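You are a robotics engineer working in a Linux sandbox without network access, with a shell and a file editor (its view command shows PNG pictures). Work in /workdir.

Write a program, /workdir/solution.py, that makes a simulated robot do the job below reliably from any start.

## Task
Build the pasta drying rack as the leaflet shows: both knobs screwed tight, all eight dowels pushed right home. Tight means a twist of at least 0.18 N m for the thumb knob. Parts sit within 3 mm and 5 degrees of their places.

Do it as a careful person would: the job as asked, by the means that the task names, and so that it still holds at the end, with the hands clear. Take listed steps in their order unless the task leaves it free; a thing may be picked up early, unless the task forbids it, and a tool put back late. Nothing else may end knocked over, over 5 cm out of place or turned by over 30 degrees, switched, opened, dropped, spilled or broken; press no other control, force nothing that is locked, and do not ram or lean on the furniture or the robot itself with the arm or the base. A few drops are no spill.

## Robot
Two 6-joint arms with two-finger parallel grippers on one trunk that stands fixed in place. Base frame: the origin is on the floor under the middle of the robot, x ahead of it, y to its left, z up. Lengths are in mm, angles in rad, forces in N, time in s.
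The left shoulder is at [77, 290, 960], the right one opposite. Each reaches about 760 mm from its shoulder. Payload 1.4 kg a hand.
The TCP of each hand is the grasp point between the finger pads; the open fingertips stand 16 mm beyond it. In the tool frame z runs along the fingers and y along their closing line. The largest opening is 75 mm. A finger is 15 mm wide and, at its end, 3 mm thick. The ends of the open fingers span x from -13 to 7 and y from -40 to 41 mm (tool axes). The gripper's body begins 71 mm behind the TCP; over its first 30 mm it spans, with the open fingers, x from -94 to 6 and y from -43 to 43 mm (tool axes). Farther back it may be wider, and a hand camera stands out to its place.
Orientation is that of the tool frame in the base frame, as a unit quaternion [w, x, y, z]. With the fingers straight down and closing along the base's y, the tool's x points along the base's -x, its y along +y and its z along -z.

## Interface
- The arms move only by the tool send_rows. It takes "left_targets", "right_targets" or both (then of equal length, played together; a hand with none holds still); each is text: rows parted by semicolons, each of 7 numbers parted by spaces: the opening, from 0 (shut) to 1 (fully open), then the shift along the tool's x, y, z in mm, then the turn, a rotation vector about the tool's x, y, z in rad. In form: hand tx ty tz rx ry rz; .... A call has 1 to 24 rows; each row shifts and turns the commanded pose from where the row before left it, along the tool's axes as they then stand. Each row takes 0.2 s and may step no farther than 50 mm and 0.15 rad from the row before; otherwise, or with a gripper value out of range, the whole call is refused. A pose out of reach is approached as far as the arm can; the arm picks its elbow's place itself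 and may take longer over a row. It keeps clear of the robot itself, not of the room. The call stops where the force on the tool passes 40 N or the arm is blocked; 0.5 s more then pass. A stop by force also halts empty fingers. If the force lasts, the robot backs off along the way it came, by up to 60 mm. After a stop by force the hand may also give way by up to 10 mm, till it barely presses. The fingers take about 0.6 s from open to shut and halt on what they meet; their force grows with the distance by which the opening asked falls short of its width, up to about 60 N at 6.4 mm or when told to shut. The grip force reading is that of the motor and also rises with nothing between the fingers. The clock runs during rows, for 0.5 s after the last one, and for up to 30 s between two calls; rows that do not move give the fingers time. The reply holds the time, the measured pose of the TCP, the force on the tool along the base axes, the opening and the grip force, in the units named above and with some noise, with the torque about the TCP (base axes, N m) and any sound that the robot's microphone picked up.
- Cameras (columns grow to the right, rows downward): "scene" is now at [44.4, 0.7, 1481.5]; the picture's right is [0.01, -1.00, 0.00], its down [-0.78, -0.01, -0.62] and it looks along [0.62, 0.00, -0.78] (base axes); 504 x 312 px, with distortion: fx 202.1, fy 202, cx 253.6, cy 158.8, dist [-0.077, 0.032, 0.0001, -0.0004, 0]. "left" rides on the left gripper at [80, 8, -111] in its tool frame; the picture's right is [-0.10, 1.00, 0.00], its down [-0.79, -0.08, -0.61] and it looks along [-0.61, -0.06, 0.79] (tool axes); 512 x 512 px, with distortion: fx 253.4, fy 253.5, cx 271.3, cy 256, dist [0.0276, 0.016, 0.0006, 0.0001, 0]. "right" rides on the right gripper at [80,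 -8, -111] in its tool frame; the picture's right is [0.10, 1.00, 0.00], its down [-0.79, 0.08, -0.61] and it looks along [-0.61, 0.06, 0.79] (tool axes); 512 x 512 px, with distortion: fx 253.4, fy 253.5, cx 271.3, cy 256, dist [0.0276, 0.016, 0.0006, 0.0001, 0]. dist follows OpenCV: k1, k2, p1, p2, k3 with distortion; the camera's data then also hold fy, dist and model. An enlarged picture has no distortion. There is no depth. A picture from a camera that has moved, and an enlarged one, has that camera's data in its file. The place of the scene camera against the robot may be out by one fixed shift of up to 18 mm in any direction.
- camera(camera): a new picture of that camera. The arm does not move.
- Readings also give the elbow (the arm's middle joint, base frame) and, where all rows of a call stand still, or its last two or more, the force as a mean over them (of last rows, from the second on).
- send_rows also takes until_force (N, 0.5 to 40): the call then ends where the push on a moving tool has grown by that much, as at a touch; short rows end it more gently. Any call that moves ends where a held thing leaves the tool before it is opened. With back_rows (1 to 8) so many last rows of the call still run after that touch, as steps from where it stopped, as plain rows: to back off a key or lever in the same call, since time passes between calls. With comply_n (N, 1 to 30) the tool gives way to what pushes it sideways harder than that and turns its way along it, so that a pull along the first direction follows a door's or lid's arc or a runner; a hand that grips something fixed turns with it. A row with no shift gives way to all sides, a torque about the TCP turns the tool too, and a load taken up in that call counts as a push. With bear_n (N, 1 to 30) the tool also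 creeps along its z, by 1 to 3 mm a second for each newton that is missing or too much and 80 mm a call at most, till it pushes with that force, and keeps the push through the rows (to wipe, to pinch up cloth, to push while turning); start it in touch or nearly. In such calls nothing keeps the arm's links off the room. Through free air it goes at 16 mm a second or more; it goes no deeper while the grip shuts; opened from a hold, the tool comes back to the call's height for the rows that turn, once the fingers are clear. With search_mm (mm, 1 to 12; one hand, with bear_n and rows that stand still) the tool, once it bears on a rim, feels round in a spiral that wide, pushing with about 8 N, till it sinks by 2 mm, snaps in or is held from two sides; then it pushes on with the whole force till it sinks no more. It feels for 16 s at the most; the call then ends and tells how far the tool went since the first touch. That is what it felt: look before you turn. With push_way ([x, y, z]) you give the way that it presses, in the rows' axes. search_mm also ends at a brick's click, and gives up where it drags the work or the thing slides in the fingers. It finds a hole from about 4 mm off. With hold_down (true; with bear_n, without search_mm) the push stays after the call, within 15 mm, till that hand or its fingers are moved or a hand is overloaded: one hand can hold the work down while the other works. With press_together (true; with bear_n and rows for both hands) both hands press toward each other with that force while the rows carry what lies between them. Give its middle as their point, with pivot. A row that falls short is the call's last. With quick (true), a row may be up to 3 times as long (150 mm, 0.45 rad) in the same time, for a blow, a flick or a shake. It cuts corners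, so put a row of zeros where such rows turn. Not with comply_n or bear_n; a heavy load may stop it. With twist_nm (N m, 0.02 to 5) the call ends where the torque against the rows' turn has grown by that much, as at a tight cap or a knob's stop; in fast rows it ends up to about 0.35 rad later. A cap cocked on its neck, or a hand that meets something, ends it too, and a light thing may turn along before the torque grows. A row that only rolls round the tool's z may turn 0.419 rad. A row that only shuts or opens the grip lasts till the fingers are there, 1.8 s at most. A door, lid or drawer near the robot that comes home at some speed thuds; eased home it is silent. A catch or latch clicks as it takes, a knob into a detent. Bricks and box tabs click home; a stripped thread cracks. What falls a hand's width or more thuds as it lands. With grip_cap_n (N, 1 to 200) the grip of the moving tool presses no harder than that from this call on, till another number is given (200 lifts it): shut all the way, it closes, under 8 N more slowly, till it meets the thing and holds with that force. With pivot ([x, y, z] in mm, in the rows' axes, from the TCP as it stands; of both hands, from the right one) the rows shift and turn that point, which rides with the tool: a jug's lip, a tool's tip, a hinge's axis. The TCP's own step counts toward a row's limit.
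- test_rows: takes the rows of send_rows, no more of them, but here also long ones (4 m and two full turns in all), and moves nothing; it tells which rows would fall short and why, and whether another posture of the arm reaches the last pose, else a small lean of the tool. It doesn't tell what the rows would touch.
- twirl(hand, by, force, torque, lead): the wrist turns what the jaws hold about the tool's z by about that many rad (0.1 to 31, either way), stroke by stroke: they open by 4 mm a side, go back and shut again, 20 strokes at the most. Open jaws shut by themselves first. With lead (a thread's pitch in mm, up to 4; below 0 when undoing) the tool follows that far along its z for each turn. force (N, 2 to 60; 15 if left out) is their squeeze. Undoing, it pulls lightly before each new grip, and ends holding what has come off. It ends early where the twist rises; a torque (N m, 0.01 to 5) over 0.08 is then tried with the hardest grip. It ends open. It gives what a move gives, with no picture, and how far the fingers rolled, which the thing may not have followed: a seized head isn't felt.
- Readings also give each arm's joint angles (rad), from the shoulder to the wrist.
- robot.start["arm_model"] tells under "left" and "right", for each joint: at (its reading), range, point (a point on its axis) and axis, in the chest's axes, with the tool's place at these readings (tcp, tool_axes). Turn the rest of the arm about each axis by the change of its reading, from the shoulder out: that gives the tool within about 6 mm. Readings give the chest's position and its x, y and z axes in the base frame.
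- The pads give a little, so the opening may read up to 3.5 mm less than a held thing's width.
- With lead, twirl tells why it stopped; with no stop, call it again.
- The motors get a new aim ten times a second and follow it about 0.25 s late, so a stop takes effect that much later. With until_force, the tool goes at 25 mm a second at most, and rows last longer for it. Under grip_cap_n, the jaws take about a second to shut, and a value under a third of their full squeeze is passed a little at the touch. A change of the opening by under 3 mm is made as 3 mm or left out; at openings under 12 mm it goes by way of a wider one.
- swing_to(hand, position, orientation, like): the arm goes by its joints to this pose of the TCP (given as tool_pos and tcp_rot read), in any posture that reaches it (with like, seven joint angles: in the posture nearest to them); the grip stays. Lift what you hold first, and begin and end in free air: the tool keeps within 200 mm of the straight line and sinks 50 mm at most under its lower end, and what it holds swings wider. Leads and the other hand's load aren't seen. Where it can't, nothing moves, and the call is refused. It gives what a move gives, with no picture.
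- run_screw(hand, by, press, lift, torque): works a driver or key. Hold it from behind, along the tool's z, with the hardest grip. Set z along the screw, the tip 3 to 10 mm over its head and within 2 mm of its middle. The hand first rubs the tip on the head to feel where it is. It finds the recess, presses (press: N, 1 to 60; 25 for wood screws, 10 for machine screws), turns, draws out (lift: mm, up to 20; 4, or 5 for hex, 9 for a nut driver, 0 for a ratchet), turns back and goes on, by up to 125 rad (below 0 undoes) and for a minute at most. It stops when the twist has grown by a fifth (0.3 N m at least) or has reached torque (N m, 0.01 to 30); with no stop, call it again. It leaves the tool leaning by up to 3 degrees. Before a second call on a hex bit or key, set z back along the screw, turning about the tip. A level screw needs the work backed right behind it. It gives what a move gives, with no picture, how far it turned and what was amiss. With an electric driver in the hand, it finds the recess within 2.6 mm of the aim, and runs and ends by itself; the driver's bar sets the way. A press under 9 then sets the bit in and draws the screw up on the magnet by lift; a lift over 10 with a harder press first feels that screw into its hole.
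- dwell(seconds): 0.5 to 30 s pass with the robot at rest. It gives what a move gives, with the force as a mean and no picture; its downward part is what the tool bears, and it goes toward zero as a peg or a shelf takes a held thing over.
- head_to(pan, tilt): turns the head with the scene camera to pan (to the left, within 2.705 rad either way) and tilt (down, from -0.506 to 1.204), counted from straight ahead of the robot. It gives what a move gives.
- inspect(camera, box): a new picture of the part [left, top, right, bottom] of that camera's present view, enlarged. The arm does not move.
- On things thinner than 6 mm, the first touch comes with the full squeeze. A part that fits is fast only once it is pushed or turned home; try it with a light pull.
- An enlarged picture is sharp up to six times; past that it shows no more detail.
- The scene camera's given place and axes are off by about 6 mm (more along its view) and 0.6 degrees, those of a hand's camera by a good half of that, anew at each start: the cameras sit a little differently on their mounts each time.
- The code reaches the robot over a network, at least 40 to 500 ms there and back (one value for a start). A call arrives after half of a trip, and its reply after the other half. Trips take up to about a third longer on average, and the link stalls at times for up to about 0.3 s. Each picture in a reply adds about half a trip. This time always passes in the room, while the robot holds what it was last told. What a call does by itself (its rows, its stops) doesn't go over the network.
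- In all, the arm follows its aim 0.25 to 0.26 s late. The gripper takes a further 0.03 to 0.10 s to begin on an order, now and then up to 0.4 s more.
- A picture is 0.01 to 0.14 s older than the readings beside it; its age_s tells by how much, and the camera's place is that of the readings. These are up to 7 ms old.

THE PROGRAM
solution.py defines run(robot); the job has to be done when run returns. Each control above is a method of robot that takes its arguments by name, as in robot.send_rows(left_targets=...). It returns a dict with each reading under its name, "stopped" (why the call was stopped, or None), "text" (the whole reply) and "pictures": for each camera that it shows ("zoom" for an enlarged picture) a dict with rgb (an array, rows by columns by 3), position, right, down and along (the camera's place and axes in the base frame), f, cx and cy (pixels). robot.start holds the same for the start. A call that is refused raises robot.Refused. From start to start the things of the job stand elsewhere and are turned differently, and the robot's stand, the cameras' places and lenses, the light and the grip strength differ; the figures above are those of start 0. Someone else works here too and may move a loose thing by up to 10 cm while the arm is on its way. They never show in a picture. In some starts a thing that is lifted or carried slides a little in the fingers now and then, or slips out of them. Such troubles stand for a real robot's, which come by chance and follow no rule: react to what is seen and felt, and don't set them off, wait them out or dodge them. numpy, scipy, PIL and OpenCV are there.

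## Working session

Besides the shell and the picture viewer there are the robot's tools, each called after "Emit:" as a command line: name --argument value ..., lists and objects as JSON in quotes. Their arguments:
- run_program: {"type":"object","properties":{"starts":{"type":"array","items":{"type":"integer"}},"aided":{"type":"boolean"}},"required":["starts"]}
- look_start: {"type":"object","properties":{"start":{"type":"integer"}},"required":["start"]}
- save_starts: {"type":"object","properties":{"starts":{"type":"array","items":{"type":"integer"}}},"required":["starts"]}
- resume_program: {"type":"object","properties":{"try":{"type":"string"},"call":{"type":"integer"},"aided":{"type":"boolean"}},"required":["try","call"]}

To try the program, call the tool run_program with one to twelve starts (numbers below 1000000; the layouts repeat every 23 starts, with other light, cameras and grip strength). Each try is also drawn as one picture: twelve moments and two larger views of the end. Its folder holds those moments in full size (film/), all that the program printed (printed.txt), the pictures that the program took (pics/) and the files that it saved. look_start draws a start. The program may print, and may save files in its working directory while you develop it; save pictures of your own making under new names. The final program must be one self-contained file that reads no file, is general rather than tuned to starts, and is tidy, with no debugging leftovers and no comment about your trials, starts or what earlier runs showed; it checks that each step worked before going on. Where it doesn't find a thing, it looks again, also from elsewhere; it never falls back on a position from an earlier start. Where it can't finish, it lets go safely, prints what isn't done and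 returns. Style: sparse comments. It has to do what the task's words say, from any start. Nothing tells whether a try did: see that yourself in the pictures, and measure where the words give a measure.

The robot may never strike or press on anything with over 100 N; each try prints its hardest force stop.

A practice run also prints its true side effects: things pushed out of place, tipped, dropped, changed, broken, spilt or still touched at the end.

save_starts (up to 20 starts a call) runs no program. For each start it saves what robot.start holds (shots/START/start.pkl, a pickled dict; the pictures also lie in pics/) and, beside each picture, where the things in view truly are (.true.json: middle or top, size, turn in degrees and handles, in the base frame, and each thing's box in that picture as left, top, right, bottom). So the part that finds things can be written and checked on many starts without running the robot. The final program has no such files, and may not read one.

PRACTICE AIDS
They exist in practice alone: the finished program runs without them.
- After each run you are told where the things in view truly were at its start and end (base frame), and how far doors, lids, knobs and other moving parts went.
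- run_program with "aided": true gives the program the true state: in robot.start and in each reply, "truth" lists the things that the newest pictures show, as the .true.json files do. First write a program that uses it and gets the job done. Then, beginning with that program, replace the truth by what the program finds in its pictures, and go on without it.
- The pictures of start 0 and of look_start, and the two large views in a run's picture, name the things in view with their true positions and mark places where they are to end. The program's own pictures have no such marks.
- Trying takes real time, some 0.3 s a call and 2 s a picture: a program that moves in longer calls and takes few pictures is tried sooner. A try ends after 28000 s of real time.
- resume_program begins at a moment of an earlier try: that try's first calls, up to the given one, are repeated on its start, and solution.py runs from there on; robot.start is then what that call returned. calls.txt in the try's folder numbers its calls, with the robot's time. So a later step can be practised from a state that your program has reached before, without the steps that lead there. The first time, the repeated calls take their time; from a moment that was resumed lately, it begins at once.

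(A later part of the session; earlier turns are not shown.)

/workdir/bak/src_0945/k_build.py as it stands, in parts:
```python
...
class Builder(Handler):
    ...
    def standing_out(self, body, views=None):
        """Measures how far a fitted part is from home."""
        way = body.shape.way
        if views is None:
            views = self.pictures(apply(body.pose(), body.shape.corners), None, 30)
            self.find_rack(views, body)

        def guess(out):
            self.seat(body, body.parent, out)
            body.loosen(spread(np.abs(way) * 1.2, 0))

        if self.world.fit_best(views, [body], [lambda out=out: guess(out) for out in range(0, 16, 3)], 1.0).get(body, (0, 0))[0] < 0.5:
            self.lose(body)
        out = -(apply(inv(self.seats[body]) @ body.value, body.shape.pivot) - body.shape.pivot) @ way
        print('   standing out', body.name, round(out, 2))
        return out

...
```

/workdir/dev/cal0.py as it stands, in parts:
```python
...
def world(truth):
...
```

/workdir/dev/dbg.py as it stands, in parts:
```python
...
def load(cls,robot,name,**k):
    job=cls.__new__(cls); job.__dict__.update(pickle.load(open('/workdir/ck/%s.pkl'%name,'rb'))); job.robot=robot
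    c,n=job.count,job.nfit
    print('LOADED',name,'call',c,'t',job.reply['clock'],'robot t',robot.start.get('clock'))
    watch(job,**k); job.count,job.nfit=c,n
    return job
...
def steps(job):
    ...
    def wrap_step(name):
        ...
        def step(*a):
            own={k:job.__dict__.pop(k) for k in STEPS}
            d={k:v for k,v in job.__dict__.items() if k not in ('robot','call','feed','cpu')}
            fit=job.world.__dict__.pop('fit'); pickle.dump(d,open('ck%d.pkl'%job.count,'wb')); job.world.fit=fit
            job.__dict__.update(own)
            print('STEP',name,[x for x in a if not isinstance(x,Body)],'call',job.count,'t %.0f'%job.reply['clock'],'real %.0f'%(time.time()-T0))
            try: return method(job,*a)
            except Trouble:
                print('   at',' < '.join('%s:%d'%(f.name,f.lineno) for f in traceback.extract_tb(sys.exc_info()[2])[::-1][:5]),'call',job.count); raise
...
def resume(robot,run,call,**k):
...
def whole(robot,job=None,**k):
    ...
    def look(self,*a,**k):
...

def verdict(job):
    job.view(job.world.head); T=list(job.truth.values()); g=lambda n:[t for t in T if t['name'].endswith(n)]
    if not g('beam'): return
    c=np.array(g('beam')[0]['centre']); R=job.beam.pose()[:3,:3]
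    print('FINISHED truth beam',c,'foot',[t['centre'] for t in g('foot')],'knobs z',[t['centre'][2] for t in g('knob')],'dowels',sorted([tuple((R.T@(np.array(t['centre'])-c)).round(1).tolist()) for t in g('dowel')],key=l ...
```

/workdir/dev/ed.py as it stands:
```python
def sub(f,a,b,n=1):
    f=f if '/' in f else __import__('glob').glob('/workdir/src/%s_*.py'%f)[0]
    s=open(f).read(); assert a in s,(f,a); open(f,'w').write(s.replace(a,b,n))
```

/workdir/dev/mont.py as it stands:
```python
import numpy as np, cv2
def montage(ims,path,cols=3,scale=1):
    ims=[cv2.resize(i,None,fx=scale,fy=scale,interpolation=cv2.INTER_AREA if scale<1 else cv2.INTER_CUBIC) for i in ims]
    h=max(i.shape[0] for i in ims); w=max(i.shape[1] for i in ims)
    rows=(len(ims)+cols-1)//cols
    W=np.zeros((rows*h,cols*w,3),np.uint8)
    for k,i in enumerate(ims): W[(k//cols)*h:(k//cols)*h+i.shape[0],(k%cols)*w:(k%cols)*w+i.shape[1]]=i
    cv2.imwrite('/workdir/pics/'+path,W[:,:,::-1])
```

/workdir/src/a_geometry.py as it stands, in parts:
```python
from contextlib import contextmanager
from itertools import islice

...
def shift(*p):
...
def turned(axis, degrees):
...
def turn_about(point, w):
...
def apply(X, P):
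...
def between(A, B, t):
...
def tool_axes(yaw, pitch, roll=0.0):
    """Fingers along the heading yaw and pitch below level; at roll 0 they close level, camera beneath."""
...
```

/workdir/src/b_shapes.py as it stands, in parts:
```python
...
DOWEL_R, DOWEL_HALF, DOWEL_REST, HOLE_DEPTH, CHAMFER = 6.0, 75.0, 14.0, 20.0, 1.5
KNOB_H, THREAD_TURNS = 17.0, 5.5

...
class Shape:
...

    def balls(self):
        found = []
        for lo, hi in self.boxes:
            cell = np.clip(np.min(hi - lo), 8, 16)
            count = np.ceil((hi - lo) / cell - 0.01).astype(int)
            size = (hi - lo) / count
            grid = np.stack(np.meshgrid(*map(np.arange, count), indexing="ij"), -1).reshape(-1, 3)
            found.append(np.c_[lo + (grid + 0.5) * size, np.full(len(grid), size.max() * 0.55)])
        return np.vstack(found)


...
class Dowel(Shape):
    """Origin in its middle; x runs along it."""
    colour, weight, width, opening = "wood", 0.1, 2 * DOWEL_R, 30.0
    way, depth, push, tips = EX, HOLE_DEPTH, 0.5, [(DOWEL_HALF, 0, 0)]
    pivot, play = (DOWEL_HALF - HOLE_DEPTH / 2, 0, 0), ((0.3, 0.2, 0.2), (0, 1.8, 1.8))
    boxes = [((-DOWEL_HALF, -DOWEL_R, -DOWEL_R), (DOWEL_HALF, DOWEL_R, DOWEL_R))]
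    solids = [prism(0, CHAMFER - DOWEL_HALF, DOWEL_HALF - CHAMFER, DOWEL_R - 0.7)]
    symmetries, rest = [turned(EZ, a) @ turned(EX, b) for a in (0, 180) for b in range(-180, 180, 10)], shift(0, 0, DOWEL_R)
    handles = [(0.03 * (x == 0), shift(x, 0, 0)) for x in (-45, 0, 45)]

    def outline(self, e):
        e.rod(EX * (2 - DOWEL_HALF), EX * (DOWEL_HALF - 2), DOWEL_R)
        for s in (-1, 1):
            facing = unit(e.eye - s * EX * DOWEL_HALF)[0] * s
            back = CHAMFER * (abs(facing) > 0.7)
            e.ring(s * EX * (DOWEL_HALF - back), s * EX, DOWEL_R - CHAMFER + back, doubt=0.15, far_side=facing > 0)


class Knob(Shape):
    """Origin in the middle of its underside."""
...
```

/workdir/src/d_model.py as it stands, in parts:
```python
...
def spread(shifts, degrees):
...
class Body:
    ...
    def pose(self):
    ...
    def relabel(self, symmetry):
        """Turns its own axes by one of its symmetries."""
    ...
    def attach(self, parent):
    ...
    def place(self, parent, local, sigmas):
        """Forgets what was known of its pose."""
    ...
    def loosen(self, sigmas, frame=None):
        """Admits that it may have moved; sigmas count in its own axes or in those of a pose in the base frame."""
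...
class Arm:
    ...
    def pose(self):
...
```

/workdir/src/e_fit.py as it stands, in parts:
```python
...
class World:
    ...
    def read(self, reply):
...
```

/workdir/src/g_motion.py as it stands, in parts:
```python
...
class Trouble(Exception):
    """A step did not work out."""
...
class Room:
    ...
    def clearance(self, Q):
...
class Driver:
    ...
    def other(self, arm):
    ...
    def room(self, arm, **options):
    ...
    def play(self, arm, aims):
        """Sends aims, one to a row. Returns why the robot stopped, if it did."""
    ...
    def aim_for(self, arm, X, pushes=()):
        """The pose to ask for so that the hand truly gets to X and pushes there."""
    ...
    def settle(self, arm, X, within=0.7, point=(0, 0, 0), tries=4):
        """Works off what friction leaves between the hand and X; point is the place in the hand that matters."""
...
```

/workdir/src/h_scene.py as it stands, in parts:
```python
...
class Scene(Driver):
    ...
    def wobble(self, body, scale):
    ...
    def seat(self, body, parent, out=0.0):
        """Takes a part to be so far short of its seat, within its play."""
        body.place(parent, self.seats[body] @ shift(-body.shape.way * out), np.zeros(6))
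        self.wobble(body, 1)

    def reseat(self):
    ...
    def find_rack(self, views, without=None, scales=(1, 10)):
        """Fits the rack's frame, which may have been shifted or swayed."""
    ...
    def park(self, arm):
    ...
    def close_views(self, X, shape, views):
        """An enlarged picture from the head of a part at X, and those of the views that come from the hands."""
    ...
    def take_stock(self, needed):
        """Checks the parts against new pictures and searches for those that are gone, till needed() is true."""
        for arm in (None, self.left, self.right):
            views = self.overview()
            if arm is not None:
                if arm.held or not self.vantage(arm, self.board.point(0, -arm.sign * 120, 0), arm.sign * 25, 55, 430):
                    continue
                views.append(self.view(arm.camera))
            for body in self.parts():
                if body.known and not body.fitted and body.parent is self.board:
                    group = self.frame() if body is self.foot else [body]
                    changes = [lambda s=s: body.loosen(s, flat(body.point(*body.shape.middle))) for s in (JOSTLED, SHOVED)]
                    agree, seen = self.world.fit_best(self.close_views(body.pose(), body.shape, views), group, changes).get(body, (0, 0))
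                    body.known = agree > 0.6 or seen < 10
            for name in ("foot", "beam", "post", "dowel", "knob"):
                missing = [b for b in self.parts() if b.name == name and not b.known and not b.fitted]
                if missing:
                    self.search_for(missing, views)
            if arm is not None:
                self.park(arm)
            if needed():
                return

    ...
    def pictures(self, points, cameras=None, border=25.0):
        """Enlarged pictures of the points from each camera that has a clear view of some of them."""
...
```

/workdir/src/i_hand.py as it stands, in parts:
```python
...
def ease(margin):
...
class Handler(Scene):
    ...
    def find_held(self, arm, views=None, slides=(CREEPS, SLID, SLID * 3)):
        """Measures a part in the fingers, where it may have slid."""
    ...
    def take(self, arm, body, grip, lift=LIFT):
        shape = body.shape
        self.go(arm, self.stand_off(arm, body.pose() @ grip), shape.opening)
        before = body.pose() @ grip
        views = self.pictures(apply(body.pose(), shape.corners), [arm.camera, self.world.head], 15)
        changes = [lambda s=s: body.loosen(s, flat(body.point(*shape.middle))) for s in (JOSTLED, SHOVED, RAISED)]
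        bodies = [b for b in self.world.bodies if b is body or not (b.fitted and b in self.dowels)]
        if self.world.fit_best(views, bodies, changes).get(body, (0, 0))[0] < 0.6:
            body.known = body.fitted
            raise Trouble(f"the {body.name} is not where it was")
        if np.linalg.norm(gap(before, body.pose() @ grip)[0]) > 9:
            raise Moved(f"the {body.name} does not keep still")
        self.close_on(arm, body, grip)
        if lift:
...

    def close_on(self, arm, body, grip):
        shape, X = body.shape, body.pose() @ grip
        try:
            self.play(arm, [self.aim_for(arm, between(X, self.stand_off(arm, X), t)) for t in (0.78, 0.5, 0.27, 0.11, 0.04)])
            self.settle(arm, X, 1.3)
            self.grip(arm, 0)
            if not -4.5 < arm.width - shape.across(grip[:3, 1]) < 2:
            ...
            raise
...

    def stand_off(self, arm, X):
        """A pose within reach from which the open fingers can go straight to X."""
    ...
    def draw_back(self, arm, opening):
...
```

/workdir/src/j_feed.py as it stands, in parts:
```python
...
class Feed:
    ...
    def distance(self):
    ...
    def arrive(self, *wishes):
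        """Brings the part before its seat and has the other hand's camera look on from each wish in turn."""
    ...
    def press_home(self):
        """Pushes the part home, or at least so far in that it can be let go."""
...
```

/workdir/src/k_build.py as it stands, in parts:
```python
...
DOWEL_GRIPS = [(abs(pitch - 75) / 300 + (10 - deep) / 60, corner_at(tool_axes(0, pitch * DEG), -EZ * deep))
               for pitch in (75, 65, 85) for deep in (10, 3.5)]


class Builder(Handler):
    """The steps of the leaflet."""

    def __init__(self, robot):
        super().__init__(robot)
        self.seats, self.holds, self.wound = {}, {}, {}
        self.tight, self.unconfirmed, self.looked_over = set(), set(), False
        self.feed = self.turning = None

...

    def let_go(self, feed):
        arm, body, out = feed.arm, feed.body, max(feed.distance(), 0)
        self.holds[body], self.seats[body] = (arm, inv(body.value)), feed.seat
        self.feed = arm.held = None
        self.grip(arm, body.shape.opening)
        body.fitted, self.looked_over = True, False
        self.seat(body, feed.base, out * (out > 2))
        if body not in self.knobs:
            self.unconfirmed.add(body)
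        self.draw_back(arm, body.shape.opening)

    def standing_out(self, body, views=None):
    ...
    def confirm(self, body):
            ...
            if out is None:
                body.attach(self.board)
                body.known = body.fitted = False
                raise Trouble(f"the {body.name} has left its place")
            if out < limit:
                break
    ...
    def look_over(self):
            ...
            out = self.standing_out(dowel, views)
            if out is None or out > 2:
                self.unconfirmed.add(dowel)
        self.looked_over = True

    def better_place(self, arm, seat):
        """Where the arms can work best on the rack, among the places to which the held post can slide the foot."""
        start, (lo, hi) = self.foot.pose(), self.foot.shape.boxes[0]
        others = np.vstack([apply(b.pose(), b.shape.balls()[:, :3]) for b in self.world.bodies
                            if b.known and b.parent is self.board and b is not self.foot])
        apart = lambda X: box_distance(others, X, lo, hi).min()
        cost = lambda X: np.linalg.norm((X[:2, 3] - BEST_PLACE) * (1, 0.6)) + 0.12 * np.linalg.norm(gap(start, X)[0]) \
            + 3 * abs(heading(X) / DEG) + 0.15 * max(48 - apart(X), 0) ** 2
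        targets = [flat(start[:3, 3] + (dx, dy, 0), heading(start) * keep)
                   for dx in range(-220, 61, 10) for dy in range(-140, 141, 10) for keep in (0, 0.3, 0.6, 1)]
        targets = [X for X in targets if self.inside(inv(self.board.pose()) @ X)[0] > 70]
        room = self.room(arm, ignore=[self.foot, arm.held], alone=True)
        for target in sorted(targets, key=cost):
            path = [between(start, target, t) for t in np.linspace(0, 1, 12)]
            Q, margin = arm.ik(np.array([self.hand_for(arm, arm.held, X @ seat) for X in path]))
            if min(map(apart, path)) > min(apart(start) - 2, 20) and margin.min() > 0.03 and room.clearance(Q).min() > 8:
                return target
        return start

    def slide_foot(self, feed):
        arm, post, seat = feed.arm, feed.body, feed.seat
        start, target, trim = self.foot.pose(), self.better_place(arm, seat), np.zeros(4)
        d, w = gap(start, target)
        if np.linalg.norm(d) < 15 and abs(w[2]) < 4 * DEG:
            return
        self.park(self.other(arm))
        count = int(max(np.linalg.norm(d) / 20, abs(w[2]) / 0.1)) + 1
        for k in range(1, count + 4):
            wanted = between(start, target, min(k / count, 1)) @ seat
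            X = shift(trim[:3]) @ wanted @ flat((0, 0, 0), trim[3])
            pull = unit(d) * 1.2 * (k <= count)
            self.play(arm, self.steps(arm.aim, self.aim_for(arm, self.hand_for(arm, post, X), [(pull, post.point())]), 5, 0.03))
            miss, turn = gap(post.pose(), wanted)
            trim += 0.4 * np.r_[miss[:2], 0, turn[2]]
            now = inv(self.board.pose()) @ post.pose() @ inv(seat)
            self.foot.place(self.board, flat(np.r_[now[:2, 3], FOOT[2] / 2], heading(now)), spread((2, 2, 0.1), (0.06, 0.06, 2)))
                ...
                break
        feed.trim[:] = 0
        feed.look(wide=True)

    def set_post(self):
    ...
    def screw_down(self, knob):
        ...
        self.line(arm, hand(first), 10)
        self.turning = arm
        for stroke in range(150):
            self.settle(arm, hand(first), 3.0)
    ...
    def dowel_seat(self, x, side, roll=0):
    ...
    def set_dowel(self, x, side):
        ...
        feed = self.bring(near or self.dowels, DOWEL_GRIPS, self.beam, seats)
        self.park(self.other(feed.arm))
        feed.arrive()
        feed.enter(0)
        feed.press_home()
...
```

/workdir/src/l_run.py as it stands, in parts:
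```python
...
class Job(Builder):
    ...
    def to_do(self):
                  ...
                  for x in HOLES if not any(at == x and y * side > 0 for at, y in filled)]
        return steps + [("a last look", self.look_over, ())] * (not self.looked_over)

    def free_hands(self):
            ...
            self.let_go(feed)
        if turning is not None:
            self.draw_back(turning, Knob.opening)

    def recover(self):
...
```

Emit:
run_program --starts '[3,26,49,19,10]' --aided true

```text
start 3: the program ran to its end; ended at 24 s after 37 calls; force stops 0; side effects: none; picture: runs/051_start3/film.png
truly, at the start (base frame, mm): pasta rack foot middle [479.0, 9.0, 762.0], turned 91.0 degrees; pasta rack post middle [528.0, -114.0, 864.0], turned -91.0 degrees; pasta rack post middle [527.0, -194.0, 864.0], turned -91.0 degrees; pasta rack beam middle [473.0, 132.0, 767.0], turned -83.0 degrees; drying dowel middle [320.0, 319.0, 766.0], turned 179.0 degrees; drying dowel middle [360.0, 318.0, 766.0], turned 179.0 degrees; drying dowel middle [400.0, 318.0, 766.0], turned 179.0 degrees; drying dowel middle [440.0, 317.0, 766.0], turned 179.0 degrees; drying dowel middle [311.0, -281.0, 766.0], turned 179.0 degrees; drying dowel middle [351.0, -282.0, 766.0], turned 179.0 degrees; drying dowel middle [391.0, -282.0, 766.0], turned 179.0 degrees; drying dowel middle [431.0, -283.0, 766.0], turned 179.0 degrees; thumb knob middle [453.0, -104.0, 760.0], turned 93.0 degrees; thumb knob middle [218.0, -111.0, 748.0], turned -69.0 degrees; blue work board middle [430.0, 17.0, 754.0], turned -91.0 degrees
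truly, at the end (base frame, mm): pasta rack foot middle [479.0, 9.0, 762.0], turned 91.0 degrees; pasta rack post middle [528.0, -114.0, 864.0], turned -91.0 degrees; pasta rack post middle [527.0, -194.0, 864.0], turned -91.0 degrees; pasta rack beam middle [473.0, 132.0, 767.0], turned -83.0 degrees; drying dowel middle [320.0, 319.0, 766.0], turned 179.0 degrees; drying dowel middle [360.0, 318.0, 766.0], turned 179.0 degrees; drying dowel middle [400.0, 318.0, 766.0], turned 179.0 degrees; drying dowel middle [440.0, 317.0, 766.0], turned 179.0 degrees; drying dowel middle [311.0, -281.0, 766.0], turned 179.0 degrees; drying dowel middle [351.0, -282.0, 766.0], turned 179.0 degrees; drying dowel middle [391.0, -282.0, 766.0], turned 179.0 degrees; drying dowel middle [431.0, -283.0, 766.0], turned 179.0 degrees; thumb knob middle [453.0, -104.0, 760.0], turned 93.0 degrees; thumb knob middle [218.0, -111.0, 748.0], turned -69.0 degrees; yellow t-shirt middle [560.0, -547.0, 772.0], its own corners (two of the hem, then the upper outer ends) [[565.0, -626.0, 741.0], [556.0, -554.0, 741.0], [659.0, -498.0, 741.0], [484.0, -602.0, 741.0]], the middle of its top edge [583.0, -463.0, 745.0], 20% lying open; checked towel middle [575.0, 570.0, 764.0], its own corners [[472.0, 656.0, 745.0], [549.0, 576.0, 741.0], [693.0, 578.0, 741.0], [609.0, 462.0, 742.0]], 16% lying open

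start 26: the program ran to its end; ended at 27 s after 36 calls; force stops 0; side effects: none; picture: runs/051_start26/film.png
truly, at the start (base frame, mm): pasta rack foot middle [479.0, 9.0, 762.0], turned 91.0 degrees; pasta rack post middle [528.0, -114.0, 864.0], turned -91.0 degrees; pasta rack post middle [527.0, -194.0, 864.0], turned -91.0 degrees; pasta rack beam middle [473.0, 132.0, 767.0], turned -83.0 degrees; drying dowel middle [320.0, 319.0, 766.0], turned 179.0 degrees; drying dowel middle [360.0, 318.0, 766.0], turned 179.0 degrees; drying dowel middle [400.0, 318.0, 766.0], turned 179.0 degrees; drying dowel middle [440.0, 317.0, 766.0], turned 179.0 degrees; drying dowel middle [311.0, -281.0, 766.0], turned 179.0 degrees; drying dowel middle [351.0, -282.0, 766.0], turned 179.0 degrees; drying dowel middle [391.0, -282.0, 766.0], turned 179.0 degrees; drying dowel middle [431.0, -283.0, 766.0], turned 179.0 degrees; thumb knob middle [453.0, -104.0, 760.0], turned 93.0 degrees; thumb knob middle [218.0, -111.0, 748.0], turned -69.0 degrees; blue work board middle [430.0, 17.0, 754.0], turned -91.0 degrees
truly, at the end (base frame, mm): pasta rack foot middle [479.0, 9.0, 762.0], turned 91.0 degrees; pasta rack post middle [528.0, -114.0, 864.0], turned -91.0 degrees; pasta rack post middle [527.0, -194.0, 864.0], turned -91.0 degrees; pasta rack beam middle [473.0, 132.0, 767.0], turned -83.0 degrees; drying dowel middle [320.0, 319.0, 766.0], turned 179.0 degrees; drying dowel middle [360.0, 318.0, 766.0], turned 179.0 degrees; drying dowel middle [400.0, 318.0, 766.0], turned 179.0 degrees; drying dowel middle [440.0, 317.0, 766.0], turned 179.0 degrees; drying dowel middle [311.0, -281.0, 766.0], turned 179.0 degrees; drying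 dowel middle [351.0, -282.0, 766.0], turned 179.0 degrees; drying dowel middle [391.0, -282.0, 766.0], turned 179.0 degrees; drying dowel middle [431.0, -283.0, 766.0], turned 179.0 degrees; thumb knob middle [453.0, -104.0, 760.0], turned 93.0 degrees; thumb knob middle [218.0, -111.0, 748.0], turned -69.0 degrees; yellow t-shirt middle [560.0, -547.0, 772.0], its own corners (two of the hem, then the upper outer ends) [[565.0, -626.0, 741.0], [556.0, -554.0, 741.0], [659.0, -498.0, 741.0], [484.0, -602.0, 741.0]], the middle of its top edge [583.0, -463.0, 745.0], 20% lying open; checked towel middle [575.0, 570.0, 764.0], its own corners [[472.0, 656.0, 745.0], [549.0, 576.0, 741.0], [693.0, 578.0, 741.0], [609.0, 462.0, 742.0]], 16% lying open

start 49: the program ran to its end; ended at 38 s after 35 calls; force stops 0; side effects: none; picture: runs/051_start49/film.png
truly, at the start (base frame, mm): pasta rack foot middle [479.0, 9.0, 762.0], turned 91.0 degrees; pasta rack post middle [528.0, -114.0, 864.0], turned -91.0 degrees; pasta rack post middle [527.0, -194.0, 864.0], turned -91.0 degrees; pasta rack beam middle [473.0, 132.0, 767.0], turned -83.0 degrees; drying dowel middle [320.0, 319.0, 766.0], turned 179.0 degrees; drying dowel middle [360.0, 318.0, 766.0], turned 179.0 degrees; drying dowel middle [400.0, 318.0, 766.0], turned 179.0 degrees; drying dowel middle [440.0, 317.0, 766.0], turned 179.0 degrees; drying dowel middle [311.0, -281.0, 766.0], turned 179.0 degrees; drying dowel middle [351.0, -282.0, 766.0], turned 179.0 degrees; drying dowel middle [391.0, -282.0, 766.0], turned 179.0 degrees; drying dowel middle [431.0, -283.0, 766.0], turned 179.0 degrees; thumb knob middle [453.0, -104.0, 760.0], turned 93.0 degrees; thumb knob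 middle [218.0, -111.0, 748.0], turned -69.0 degrees; blue work board middle [430.0, 17.0, 754.0], turned -91.0 degrees
truly, at the end (base frame, mm): pasta rack foot middle [479.0, 9.0, 762.0], turned 91.0 degrees; pasta rack post middle [528.0, -114.0, 864.0], turned -91.0 degrees; pasta rack post middle [527.0, -194.0, 864.0], turned -91.0 degrees; pasta rack beam middle [473.0, 132.0, 767.0], turned -83.0 degrees; drying dowel middle [320.0, 319.0, 766.0], turned 179.0 degrees; drying dowel middle [360.0, 318.0, 766.0], turned 179.0 degrees; drying dowel middle [400.0, 318.0, 766.0], turned 179.0 degrees; drying dowel middle [440.0, 317.0, 766.0], turned 179.0 degrees; drying dowel middle [311.0, -281.0, 766.0], turned 179.0 degrees; drying dowel middle [351.0, -282.0, 766.0], turned 179.0 degrees; drying dowel middle [391.0, -282.0, 766.0], turned 179.0 degrees; drying dowel middle [431.0, -283.0, 766.0], turned 179.0 degrees; thumb knob middle [453.0, -104.0, 760.0], turned 93.0 degrees; thumb knob middle [218.0, -111.0, 748.0], turned -69.0 degrees; yellow t-shirt middle [560.0, -547.0, 772.0], its own corners (two of the hem, then the upper outer ends) [[565.0, -626.0, 741.0], [556.0, -554.0, 741.0], [659.0, -498.0, 741.0], [484.0, -602.0, 741.0]], the middle of its top edge [583.0, -463.0, 745.0], 20% lying open; checked towel middle [575.0, 570.0, 764.0], its own corners [[472.0, 656.0, 745.0], [549.0, 576.0, 741.0], [693.0, 578.0, 741.0], [609.0, 462.0, 742.0]], 16% lying open

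start 19: the program ran to its end; ended at 26 s after 35 calls; force stops 0; side effects: none; picture: runs/051_start19/film.png
truly, at the start (base frame, mm): pasta rack foot middle [457.0, -40.0, 762.0], turned -116.0 degrees; pasta rack post middle [628.0, -173.0, 864.0], turned -92.0 degrees; pasta rack post middle [625.0, -253.0, 864.0], turned -92.0 degrees; pasta rack beam middle [494.0, 110.0, 767.0], turned 89.0 degrees; drying dowel middle [431.0, 265.0, 766.0], turned 178.0 degrees; drying dowel middle [471.0, 264.0, 766.0], turned 178.0 degrees; drying dowel middle [511.0, 262.0, 766.0], turned 178.0 degrees; drying dowel middle [551.0, 261.0, 766.0], turned 178.0 degrees; drying dowel middle [407.0, -334.0, 766.0], turned 178.0 degrees; drying dowel middle [447.0, -336.0, 766.0], turned 178.0 degrees; drying dowel middle [487.0, -337.0, 766.0], turned 178.0 degrees; drying dowel middle [527.0, -339.0, 766.0], turned 178.0 degrees; thumb knob middle [538.0, -187.0, 760.0], turned 178.0 degrees; thumb knob middle [369.0, -190.0, 760.0], turned -51.0 degrees; blue work board middle [534.0, -39.0, 754.0], turned -92.0 degrees
truly, at the end (base frame, mm): pasta rack foot middle [457.0, -40.0, 762.0], turned -116.0 degrees; pasta rack post middle [628.0, -173.0, 864.0], turned -92.0 degrees; pasta rack post middle [625.0, -253.0, 864.0], turned -92.0 degrees; pasta rack beam middle [494.0, 110.0, 767.0], turned 89.0 degrees; drying dowel middle [431.0, 265.0, 766.0], turned 178.0 degrees; drying dowel middle [471.0, 264.0, 766.0], turned 178.0 degrees; drying dowel middle [511.0, 262.0, 766.0], turned 178.0 degrees; drying dowel middle [551.0, 261.0, 766.0], turned 178.0 degrees; drying dowel middle [407.0, -334.0, 766.0], turned 178.0 degrees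; drying dowel middle [447.0, -336.0, 766.0], turned 178.0 degrees; drying dowel middle [487.0, -337.0, 766.0], turned 178.0 degrees; drying dowel middle [527.0, -339.0, 766.0], turned 178.0 degrees; thumb knob middle [538.0, -187.0, 760.0], turned 178.0 degrees; thumb knob middle [369.0, -190.0, 760.0], turned -51.0 degrees

start 10: the program ran to its end; ended at 29 s after 35 calls; force stops 0; side effects: none; picture: runs/051_start10/film.png
truly, at the start (base frame, mm): pasta rack foot middle [558.0, -25.0, 762.0], turned -88.0 degrees; pasta rack post middle [642.0, -153.0, 864.0], turned -88.0 degrees; pasta rack post middle [644.0, -233.0, 864.0], turned -88.0 degrees; pasta rack beam middle [499.0, 114.0, 767.0], turned 93.0 degrees; drying dowel middle [414.0, 270.0, 766.0], turned -178.0 degrees; drying dowel middle [454.0, 272.0, 766.0], turned -178.0 degrees; drying dowel middle [494.0, 273.0, 766.0], turned -178.0 degrees; drying dowel middle [534.0, 274.0, 766.0], turned -178.0 degrees; drying dowel middle [432.0, -329.0, 766.0], turned -178.0 degrees; drying dowel middle [472.0, -328.0, 766.0], turned -178.0 degrees; drying dowel middle [512.0, -327.0, 766.0], turned -178.0 degrees; drying dowel middle [552.0, -326.0, 766.0], turned -178.0 degrees; thumb knob middle [553.0, -131.0, 760.0], turned 80.0 degrees; thumb knob middle [373.0, -111.0, 757.0], turned -97.0 degrees; blue work board middle [538.0, -26.0, 754.0], turned -88.0 degrees
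truly, at the end (base frame, mm): pasta rack foot middle [558.0, -25.0, 762.0], turned -88.0 degrees; pasta rack post middle [642.0, -153.0, 864.0], turned -88.0 degrees; pasta rack post middle [644.0, -233.0, 864.0], turned -88.0 degrees; pasta rack beam middle [499.0, 114.0, 767.0], turned 93.0 degrees; drying dowel middle [414.0, 270.0, 766.0], turned -178.0 degrees; drying dowel middle [454.0, 272.0, 766.0], turned -178.0 degrees; drying dowel middle [494.0, 273.0, 766.0], turned -178.0 degrees; drying dowel middle [534.0, 274.0, 766.0], turned -178.0 degrees; drying dowel middle [432.0, -329.0, 766.0], turned -178.0 degrees; drying dowel middle [472.0, -328.0, 766.0], turned -178.0 degrees; drying dowel middle [512.0, -327.0, 766.0], turned -178.0 degrees; drying dowel middle [552.0, -326.0, 766.0], turned -178.0 degrees; thumb knob middle [553.0, -131.0, 760.0], turned 80.0 degrees; thumb knob middle [373.0, -111.0, 757.0], turned -97.0 degrees
```

```bash
cd /workdir; python3 dev/stock.py 051; for s in 3 26 49 19 10; do echo $s; grep "sighting knob\|kn:" runs/051_start$s/log.txt | awk '/sighting/{print substr($0,13,80), "|", all; all=""} /fit/{split($NF,a,"[:/]"); all=all" "a[2]}' | head -3; done
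```

```text
051_start10 14 off: [('dowel', [3.2, 2.1, 0.0]), ('dowel', [3.4, 0.7, 0.0]), ('dowel', [3.4, 0.6, 0.0]), ('dowel', [3.4, 0.9, 0.0]), ('dowel', [-1.9, -2.7, 0.0])] | weak: []
051_start19 14 off: [] | weak: []
051_start26 14 off: [] | weak: ['knob 0.76 0.0 0', 'knob 0.72 0.8 45']
051_start3 14 off: [] | weak: ['knob 0.91 0.0 0', 'knob 0.8 0.0 0']
051_start49 14 off: [('dowel', [37.6, -0.6, 0.0]), ('dowel', [37.4, -1.2, 0.0]), ('dowel', [-2.6, -0.2, 0.0]), ('dowel', [37.4, -0.9, 0.0])] | weak: []
3
knob 1.15 10 False 0.93 51 [ 465.1  -117.09  746.82] [-0.  0.  1.] |  0.93 0.69 0.61 0.63 0.52 0.50 0.49 0.39 0.57 0.67
knob 0.91 10 False 0.0 0 [ 178.6  -505.89  734.82] [-0.  0.  1.] | 
knob 0.8 10 False 0.0 0 [187.69 480.11 734.8 ] [-0.  0.  1.] | 
26
knob 1.14 10 False 0.96 45 [ 447.83 -101.17  762.07] [0. 0. 1.] |  0.96 0.71 0.61 0.56 0.56 0.59 0.67 0.60 0.60 0.65
knob 0.76 10 False 0.0 0 [169.26 506.15 750.05] [0. 0. 1.] | 
knob 0.72 10 False 0.8 45 [ 212.11 -107.31  767.1 ] [-0. -0. -1.] |  0.62 0.80 0.51 0.58 0.41 0.64 0.49 0.58 0.66 0.49
49
knob 1.15 10 False 0.91 50 [ 431.76 -113.07  761.05] [ 0. -0.  1.] |  0.91 0.77 0.69 0.58 0.42 0.60 0.55 0.73 0.68 0.69
knob 0.72 10 False 0.83 48 [ 196.53 -119.2   766.09] [ 0.  0. -1.] |  0.60 0.83 0.49 0.52 0.44 0.58 0.46 0.44 0.35 0.38
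19
knob 1.07 10 False 0.96 39 [ 544.03 -199.36  743.94] [-0.  0.  1.] |  0.96 0.68 0.67 0.59 0.41 0.39 0.63 0.53 0.61 0.67
knob 0.72 14 False 0.97 43 [ 374.19 -202.25  743.93] [-0.  0.  1.] |  0.97 0.95 0.68 0.67 0.76 0.75 0.72 0.52 0.49 0.57 0.52 0.66 0.54 0.72
10
knob 1.14 10 False 0.98 50 [ 550.32 -140.03  748.99] [-0. -0.  1.] |  0.98 0.81 0.83 0.64 0.49 0.72 0.60 0.63 0.64 0.72
knob 1.07 12 False 0.97 59 [ 374.7  -118.48  748.45] [-0.64 -0.03  0.77] |  0.68 0.63 0.82 0.97 0.68 0.60 0.62 0.74 0.78 0.62 0.53 0.73
```

```bash
cd /workdir; grep -h "FINISHED truth" runs/04[56]_*/log.txt | sed 's/.*dowels //' | python3 -c "
import sys,numpy as np
H=[63,21,-21,-63]*2
for l in sys.stdin:
    d=np.array(eval(l))
    if len(d)!=8: continue
    e=np.c_[d[:,0]-H,np.abs(d[:,1])-77,d[:,2]]
    print('side',e[:,0].round(1),'z',e[:,2].round(0),'norm max',np.linalg.norm(e,axis=1).max().round(1))
"; cat dev/lat2.py | head -50
```

```text
side [-2.8  1.2  1.2  0.2  0.8 -1.2 -0.2 -0.2] z [-2. -2. -2. -2. -2. -2. -2. -2.] norm max 3.7
side [ 1.4 -1.6  3.4  1.4  2.6  0.6  1.6 -0.4] z [-2. -2. -2. -2. -2. -2. -2. -2.] norm max 4.1
side [-2.4  1.6 -2.4  0.6 -0.5  0.4  3.4  0.4] z [-2. -2. -2. -2. -2. -2. -2. -2.] norm max 4.0
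side [-2.8 -2.8 -0.8 -0.8 -2.2 -1.2 -2.2 -0.3] z [-3. -3. -3. -3. -2. -2. -2. -2.] norm max 4.2
side [-2.2  0.8 -1.2 -0.2 -1.8  2.2  2.2 -0.8] z [-2. -2. -2. -2. -3. -2. -2. -2.] norm max 3.5
side [-1.9 -0.9 -0.9  0.   1.9 -3.1  1.9 -1.1] z [-3. -2. -3. -2. -2. -3. -2. -2.] norm max 4.3
side [-0.6  1.4  2.4  0.3 -0.3 -0.4  2.6  0.6] z [-2. -2. -2. -2. -2. -3. -2. -2.] norm max 3.3
side [ 1.3  2.2  0.2  2.2  1.8  0.8  1.8 -1.3] z [-3. -3. -3. -3. -2. -2. -2. -2.] norm max 3.6
from dbg import *
import json
from PIL import Image
def pic(f):
    p=json.load(open(f[:-3]+'json')); p['rgb']=np.array(Image.open(f).convert('RGB')); return p
def loadck(d,c):
    job=Job.__new__(Job); job.__dict__.update(pickle.load(open(d+'/ck%d.pkl'%c,'rb'))); return job
if __name__=='__main__':
  for run in sys.argv[1:]:
    d=glob.glob('/workdir/runs/%s'%run)[0]
    L=open(d+'/log.txt').read().split('\n')
    st=[(l.split()[1],int(re.search(r'call (\d+)',l)[1])) for l in L if l.startswith('STEP')]
    T={int(l.split()[0]):float(l.split()[1]) for l in open(d+'/calls.txt')}
    calls=[l.split() for l in open(d+'/calls.txt')]
    pc=[int(c[0]) for c in calls if c[3] in('inspect','camera')]
    files=sorted(glob.glob(d+'/pics/*.png'),key=lambda f:int(os.path.basename(f).split('_')[0]))
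    files=[f for f in files if not os.path.basename(f).startswith('000')]
    print(len(pc),len(files),os.path.basename(files[-1]))
    for (a,c0),(b,c1) in zip(st,st[1:]+[('',99999)]):
        if a not in('set_dowel','confirm','look_over'): continue
        job=loadck(d,c0); D=[x for x in job.dowels if x.fitted]
        if not D: continue
        D.sort(key=lambda x:(job.seats[x][1,3]<0,-job.seats[x][0,3]))
        job.world.occluders=lambda cam,without=None,w=job.world:[(b.pose(),pl,-.25) for b in w.bodies if b.known for pl in b.shape.solids]
        print(a,c0)
        for c,f in zip(pc,files):
            if not c0<c<=c1: continue
            p=pic(f)
            if p['position'][2]<1400: continue
            v=[View(p,job.world.head)]
            if not v[0].shows(job.beam.point()[None]).any(): continue
            job.reseat(); r=job.find_rack(v,scales=(1,10,40))
            rep=job.world.fit(v,D)
            print('  ',c,T[c],'%.2f'%agreement(r),' '.join(('%5.1f'%(x.value[0,3]-job.seats[x][0,3]) if rep.get(x,(0,0))[0]>.7 and rep[x][1]>20 else '    .') for x in D))
```

```bash
cd /workdir; for d in runs/04[56]_*; do echo -n "$(basename $d) "; grep -h "FINISHED truth" $d/log.txt | sed 's/FINISHED truth//; s/dowels.*//'; grep -h "STEP look_over" $d/log.txt | tr '\n' ' '; echo; done 2>/dev/null | grep -v "^$" | paste - - | cut -c1-200; ls runs/046_start22/*.pkl | tail -3
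```

```text
045_start1 	045_start11 
045_start13 	045_start15 
045_start4 	045_start6 
045_start7 	045_start8 
046_start0 	046_start10  beam [465. -12. 957.] foot [[464.0, -11.0, 762.0]] knobs z [980.0, 980.0] 
STEP look_over [] call 1090 t 1490 real 1506 	046_start14  beam [417. -10. 957.] foot [[417.0, -9.0, 762.0]] knobs z [980.0, 980.0] 
STEP look_over [] call 1106 t 1492 real 1485 	046_start16  beam [467. -15. 957.] foot [[467.0, -15.0, 762.0]] knobs z [980.0, 980.0] 
STEP look_over [] call 1217 t 1635 real 1606 	046_start17  beam [489.  82. 957.] foot [[488.0, 82.0, 762.0]] knobs z [980.0, 980.0] 
STEP look_over [] call 1331 t 1852 real 1718 	046_start18  beam [456.  -4. 957.] foot [[456.0, -4.0, 762.0]] knobs z [980.0, 980.0] 
STEP look_over [] call 1194 t 1431 real 1503 	046_start19  beam [442. -15. 957.] foot [[442.0, -15.0, 762.0]] knobs z [980.0, 980.0] 
STEP look_over [] call 1207 t 1471 real 1542 	046_start20  beam [466.  -2. 957.] foot [[467.0, -2.0, 762.0]] knobs z [980.0, 980.0] 
STEP look_over [] call 1136 t 1397 real 1449 	046_start21 
046_start22  beam [407. -13. 957.] foot [[407.0, -16.0, 762.0]] knobs z [981.0, 981.0] 	STEP look_over [] call 1132 t 1696 real 1573 
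runs/046_start22/ck908.pkl
runs/046_start22/ck959.pkl
runs/046_start22/ck961.pkl
```

```bash
cd /workdir; cat > /tmp/e.py <<'EOF'
from ed import sub
sub('a','from contextlib import contextmanager\n','from collections import Counter\nfrom contextlib import contextmanager, suppress\n')
sub('b','''    def balls(self):
''','''    def settled(self, out):
        """How it sits against its seat when it is let go so far from home."""
        return shift(-self.way * out)

    def balls(self):
''')
sub('b','((0.3, 0.2, 0.2), (0, 1.8, 1.8))','((0.3, 0.2, 0.15), (0, 0.25, 1.6))')
sub('b','''    handles = [(0.03 * (x == 0), shift(x, 0, 0)) for x in (-45, 0, 45)]
''','''    handles = [(0.03 * (x == 0), shift(x, 0, 0)) for x in (-45, 0, 45)]

    def settled(self, out):
        return turn_about(np.array(self.pivot), -EY * DROOP / max(1 - out / 17, 0.3)) @ super().settled(out)
''')
sub('b','KNOB_H, THREAD_TURNS','DROOP = 2 * DEG\nKNOB_H, THREAD_TURNS')
sub('h','''        body.place(parent, self.seats[body] @ shift(-body.shape.way * out), np.zeros(6))
        self.wobble(body, 1)
''','''        body.place(parent, self.seats[body] @ body.shape.settled(out), np.zeros(6))
        self.wobble(body, 1 + out / 4)
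''')
sub('h','''                    body.known = agree > 0.6 or seen < 10
''','''                    body.known = agree > 0.6 or seen < 10
                elif body.fitted and body in self.knobs and self.foot.known:
                    body.loosen(spread((0.3, 0.3, 2), 0))
                    agree, seen = self.world.fit(self.close_views(body.pose(), body.shape, views), [body]).get(body, (0, 0))
                    if agree < 0.4 and seen > 20 and body not in self.tight:
                        self.lose(body)
''')
sub('g','''                body.attach(self.board)
                arm.held, body.known, body.fitted = None, False, False
                raise Trouble(f"the {body.name} slipped out of the fingers")
''','''                self.slipped(arm, body)
                raise Trouble(f"the {body.name} slipped out of the fingers")

    def slipped(self, arm, body):
        arm.held = None
        self.lose(body)

    def lose(self, body):
        body.attach(self.board)
        body.known = body.fitted = False
''')
sub('k','''                body.attach(self.board)
                body.known = body.fitted = False
''','''                self.lose(body)
''')
sub('k','''        self.seats, self.holds, self.wound = {}, {}, {}
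''','''        self.seats, self.holds, self.wound, self.askew, self.nudges = {}, {}, {}, {}, Counter()
''')
sub('k','''    def let_go(self, feed):
        arm, body, out = feed.arm, feed.body, max(feed.distance(), 0)
        self.holds[body], self.seats[body] = (arm, inv(body.value)), feed.seat
        self.feed = arm.held = None
        self.grip(arm, body.shape.opening)
        body.fitted, self.looked_over = True, False
        self.seat(body, feed.base, out * (out > 2))
        if body not in self.knobs:
            self.unconfirmed.add(body)
        self.draw_back(arm, body.shape.opening)
''','''    def leave(self, feed):
        """Counts a part as sitting in its seat, until a look tells otherwise."""
        arm, body, out = feed.arm, feed.body, min(feed.distance(), feed.shape.depth)
        self.holds[body], self.seats[body] = (arm, inv(body.value)), feed.seat
        self.feed = arm.held = None
        body.fitted, self.looked_over = True, False
        self.seat(body, feed.base, out * (out > 2))
        if body not in self.knobs:
            self.unconfirmed.add(body)

    def let_go(self, feed):
        self.leave(feed)
        self.draw_back(feed.arm, feed.shape.opening)

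    def slipped(self, arm, body):
        feed = self.feed
        if feed and feed.body is body and body not in self.knobs and np.linalg.norm(feed.miss()[0]) < body.shape.depth + 12:
            self.leave(feed)
            self.turning = arm
        else:
            super().slipped(arm, body)
''')
sub('k','''            if out is None or out > 2:
                self.unconfirmed.add(dowel)
        self.looked_over = True
''','''            if out is None or out > 2:
                self.unconfirmed.add(dowel)
        offsets = {body: (inv(self.seats[body]) @ body.value)[1, 3] for body in [self.beam] + self.dowels}
        print('   askew', np.array(list(offsets.values())).round(1), [self.seats[d][:2, 3].round().tolist() for d in self.dowels])
        limits = {body: (1.5 if body is self.beam else 1.0) + 0.25 * self.nudges[body] for body in offsets}
        self.askew = {body: offset for body, offset in offsets.items() if abs(offset) > limits[body]}
        if self.beam in self.askew:
            self.askew = {self.beam: offsets[self.beam]}
        self.looked_over = True

    def straighten(self, body):
        """Pushes a part that has swung sideways in its seat back in line, with one finger."""
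        shape, side = body.shape, np.sign(self.askew[body])
        self.nudges[body] += 1
        if self.nudges[body] > 6:
            raise Trouble(f"the {body.name} does not stay straight")
        line = lambda: body.parent.pose() @ self.seats[body] @ shape.settled(0)
        grips, opening, options = shift(0, -2 * side, 0) @ NUDGE_GRIPS[body.name], shape.opening + 5, []
        for arm in (self.left, self.right):
            Q, margin = arm.ik(line() @ grips)
            merit = np.minimum(self.room(arm, ignore=[body], width=opening, alone=True).clearance(Q) / 40, ease(margin))
            options.append((merit.max(), arm, grips[merit.argmax()]))
        merit, arm, grip = max(options, key=lambda option: option[0])
        print('   straighten', arm.side, body.name, self.seats[body][:2, 3], side, round(merit, 2), grip[:3, 2])
        if merit < 0.03:
            raise Trouble(f"no finger gets at the crooked {body.name}")
        self.go(arm, self.stand_off(arm, line() @ grip), opening)
        self.find_rack(self.pictures(apply(self.beam.pose(), self.beam.shape.corners), [arm.camera, self.world.head], 60))
        self.turning = arm
        self.reach_in(arm, line() @ grip)
        self.find_rack(self.pictures(apply(self.beam.pose(), self.beam.shape.corners), [arm.camera], 60))
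        toward = np.sign(side * grip[1, 1])
        middle = apply(inv(arm.pose()) @ line(), apply(grip, (0, 0, 8)) * (1, 0, 0))[1]
        print('   nudge', round(toward * middle, 2))
        self.grip(arm, shape.width + max(2 * toward * middle, 1.0))
        del self.askew[body]
        self.turning, self.looked_over = None, False
        self.draw_back(arm, opening)
''')
sub('k','''class Builder(Handler):
''','''NUDGE_GRIPS = {"beam": np.array([pose(tool_axes(0, pitch * DEG), (-108, 0, 4)) for pitch in (20, 30, 40, 50, 60)]),
               "dowel": np.array([shift(-55, 0, 0) @ turned(EX, roll) @ grip for roll in range(-40, 41, 10) for _, grip in DOWEL_GRIPS[::2]])}


class Builder(Handler):
''')
sub('k','''for deep in (10, 3.5)]


NUDGE''','''for deep in (10, 3.5)]
NUDGE''')
sub('i','''        shape, X = body.shape, body.pose() @ grip
        try:
            self.play(arm, [self.aim_for(arm, between(X, self.stand_off(arm, X), t)) for t in (0.78, 0.5, 0.27, 0.11, 0.04)])
            self.settle(arm, X, 1.3)
''','''        shape = body.shape
        try:
            self.reach_in(arm, body.pose() @ grip)
''')
sub('i','''    def close_on(self, arm, body, grip):
''','''    def reach_in(self, arm, X):
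        self.play(arm, [self.aim_for(arm, between(X, self.stand_off(arm, X), t)) for t in (0.78, 0.5, 0.27, 0.11, 0.04)])
        self.settle(arm, X, 1.3)

    def close_on(self, arm, body, grip):
''')
sub('k','''        self.park(self.other(feed.arm))
        feed.arrive()
''','''        feed.body.relabel(inv(feed.seat) @ self.dowel_seat(x, side))
        feed.seat = self.dowel_seat(x, side)
        self.park(self.other(feed.arm))
        feed.arrive()
''')
sub('k','''            miss, turn = gap(post.pose(), wanted)
''','''            self.find_held(arm, self.pictures(apply(post.pose(), post.shape.corners), [arm.camera], 25), (CREEPS, SLID))
            miss, turn = gap(post.pose(), wanted)
''')
sub('k','''        feed.trim[:] = 0
        feed.look(wide=True)
''','''        feed.trim[:], feed.out = 0, 0.0
        with suppress(Trouble):
            feed.look(wide=True)
        if feed.distance() > 2:
            feed.press_home()
''')
sub('l','''        return steps + [("a last look"''','''        steps += [(f"straightening a {body.name}", self.straighten, (body,)) for body in self.askew]
        return steps + [("a last look"''')
sub('l','''        if turning is not None:
            self.draw_back(turning, Knob.opening)
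''','''        if turning is not None:
            self.draw_back(*turning)
''')
sub('k','''            self.leave(feed)
            self.turning = arm
''','''            self.leave(feed)
            self.turning = arm, body.shape.opening
''')
sub('k','''        self.turning = arm
        self.reach_in''','''        self.turning = arm, opening
        self.reach_in''')
sub('k','''        self.turning = arm
        for stroke''','''        self.turning = arm, opening
        for stroke''')
import re,glob
for f in glob.glob('/workdir/src/[kl]_*.py'):
    s=open(f).read(); open(f,'w').write(re.sub(r'\bturning\b(?! of)','engaged',s))
sub('/workdir/dev/dbg.py',"'confirm','look_over')","'confirm','look_over','straighten')")
sub('/workdir/dev/dbg.py',"""    c,n=job.count,job.nfit
    print('LOADED call'""","""    if 'askew' not in job.__dict__:
        job.askew={}; job.nudges=Counter(); job.engaged=None; job.first_views=job.__dict__.get('first_views',[])
        for d in job.dowels:
            if d.fitted:
                S=job.seats[d]; new=job.dowel_seat(round(S[0,3]),np.sign(S[1,3])); U=inv(S)@new
                d.relabel(U); job.seats[d]=new; job.holds[d]=(job.holds[d][0],inv(U)@job.holds[d][1])
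    c,n=job.count,job.nfit
    print('LOADED call'""")
sub('/workdir/dev/dbg.py',"""            try: return method(job,*a)
""","""            try:
                r=method(job,*a)
                if name=='look_over': verdict(job,'LOOK')
                return r
""")
sub('/workdir/dev/dbg.py',"def verdict(job):","def verdict(job,tag='FINISHED'):")
sub('/workdir/dev/dbg.py',"""    print('FINISHED truth beam',c,'foot',[t['centre'] for t in g('foot')],'knobs z',[t['centre'][2] for t in g('knob')],'dowels',sorted([tuple((R.T@(np.array(t['centre'])-c)).round(1).tolist()) for t in g('dowel')],key=lambda p:(p[1]<0,-p[0])))""",
"""    D=np.array(sorted([R.T@(np.array(t['centre'])-c) for t in g('dowel')],key=lambda p:(p[1]<0,-p[0])))
    if len(D)!=8: print(tag,'truth dowels',D); return
    E=np.c_[D[:,0]-HOLES*2,np.abs(D[:,1])-77,D[:,2]]
    order=sorted(job.dowels,key=lambda d:(job.seats[d][1,3]<0,-job.seats[d][0,3]))
    print(tag,'truth lean',(c-g('foot')[0]['centre'])[:2],'knobs z',[t['centre'][2] for t in g('knob')],'side',E[:,0].round(1),'out',E[:,1].round(),'z',E[:,2].round())
    if tag=='LOOK': print('LOOK  est. lean %.1f'%job.beam.value[1,3],'side',np.array([d.value[0,3]-job.seats[d][0,3] for d in order]).round(1),'yaws',[t['yaw'] for t in sorted(g('dowel'),key=lambda t:((R.T@(np.array(t['centre'])-c))[1]<0,-t['centre'][0]))],g('beam')[0]['yaw'])""")
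EOF
cd dev; python3 - < /tmp/e.py && echo ok; grep -n "engaged" ../src/*.py
cat > /workdir/solution.py <<'EOF'
import sys; sys.path.insert(0,'/workdir/dev')
from dbg import *
def run(robot): whole(robot,job=lambda: resume(robot,'046_start22',1132))
EOF
```

```text
ok
../src/k_build.py:25:        self.feed = self.engaged = None
../src/k_build.py:75:            self.engaged = arm, body.shape.opening
../src/k_build.py:166:        self.engaged = arm, opening
../src/k_build.py:174:        self.engaged, self.looked_over = None, False
../src/k_build.py:314:        self.engaged = arm, opening
../src/k_build.py:329:                self.engaged = None
../src/l_run.py:28:        feed, engaged, self.feed, self.engaged = self.feed, self.engaged, None, None
../src/l_run.py:31:        if engaged is not None:
../src/l_run.py:32:            self.draw_back(*engaged)
```

Emit:
resume_program --try "046_start22" --call 1132 --aided true

```text
start 22: the program ran to its end; ended at 1857 s after 92 calls; force stops 0; side effects: none; picture: runs/052_start22/film.png
truly, at the start (base frame, mm): pasta rack foot middle [465.0, -41.0, 762.0], turned -89.0 degrees; pasta rack post middle [547.0, -169.0, 864.0], turned -89.0 degrees; pasta rack post middle [549.0, -249.0, 864.0], turned -89.0 degrees; pasta rack beam middle [421.0, 109.0, 767.0], turned 90.0 degrees; drying dowel middle [326.0, 257.0, 766.0], turned -179.0 degrees; drying dowel middle [366.0, 258.0, 766.0], turned -179.0 degrees; drying dowel middle [406.0, 258.0, 766.0], turned -179.0 degrees; drying dowel middle [446.0, 259.0, 766.0], turned -179.0 degrees; drying dowel middle [335.0, -343.0, 766.0], turned -179.0 degrees; drying dowel middle [375.0, -342.0, 766.0], turned -179.0 degrees; drying dowel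 middle [415.0, -341.0, 766.0], turned -179.0 degrees; drying dowel middle [455.0, -341.0, 766.0], turned -179.0 degrees; thumb knob middle [461.0, -149.0, 760.0], turned 89.0 degrees; thumb knob middle [367.0, -182.0, 760.0], turned -89.0 degrees; blue work board middle [445.0, -41.0, 754.0], turned -89.0 degrees
truly, at the end (base frame, mm): pasta rack foot middle [407.0, -16.0, 762.0], turned -88.0 degrees; pasta rack post middle [307.0, -19.0, 866.0], turned 1.0 degrees; pasta rack post middle [507.0, -13.0, 866.0], turned -89.0 degrees; pasta rack beam middle [407.0, -17.0, 957.0], turned 92.0 degrees; drying dowel middle [467.0, 63.0, 955.0], turned 178.0 degrees; drying dowel middle [426.0, 62.0, 955.0], turned 95.0 degrees; drying dowel middle [384.0, 60.0, 955.0], turned 177.0 degrees; drying dowel middle [342.0, 59.0, 955.0], turned 95.0 degrees; drying dowel middle [473.0, -92.0, 955.0], turned 86.0 degrees; drying dowel middle [431.0, -93.0, 955.0], turned 87.0 degrees; drying dowel middle [388.0, -94.0, 955.0], turned 85.0 degrees; drying dowel middle [345.0, -95.0, 955.0], turned 6.0 degrees; thumb knob middle [307.0, -19.0, 980.0], turned -25.0 degrees; thumb knob middle [507.0, -13.0, 980.0], turned 156.0 degrees; checked towel middle [574.0, 520.0, 764.0], its own corners [[472.0, 606.0, 745.0], [549.0, 526.0, 741.0], [693.0, 528.0, 741.0], [608.0, 412.0, 742.0]], 16% lying open; yellow t-shirt middle [560.0, -597.0, 772.0], its own corners (two of the hem, then the upper outer ends) [[565.0, -676.0, 741.0], [556.0, -604.0, 741.0], [659.0, -548.0, 741.0], [484.0, -652.0, 741.0]], the middle of its top edge [583.0, -513.0, 745.0], 20% lying open
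FINISHED call 1223 t 1847.0
FINISHED truth lean [ 0. -1.] knobs z [980.0, 980.0] side [-0.6  0.4  0.3  0.3  0.7  0.7 -0.3 -1.3] out [ 1.  1.  1.  1. -0. -0. -1. -1.] z [-2. -2. -2. -2. -2. -2. -2. -2.]
```

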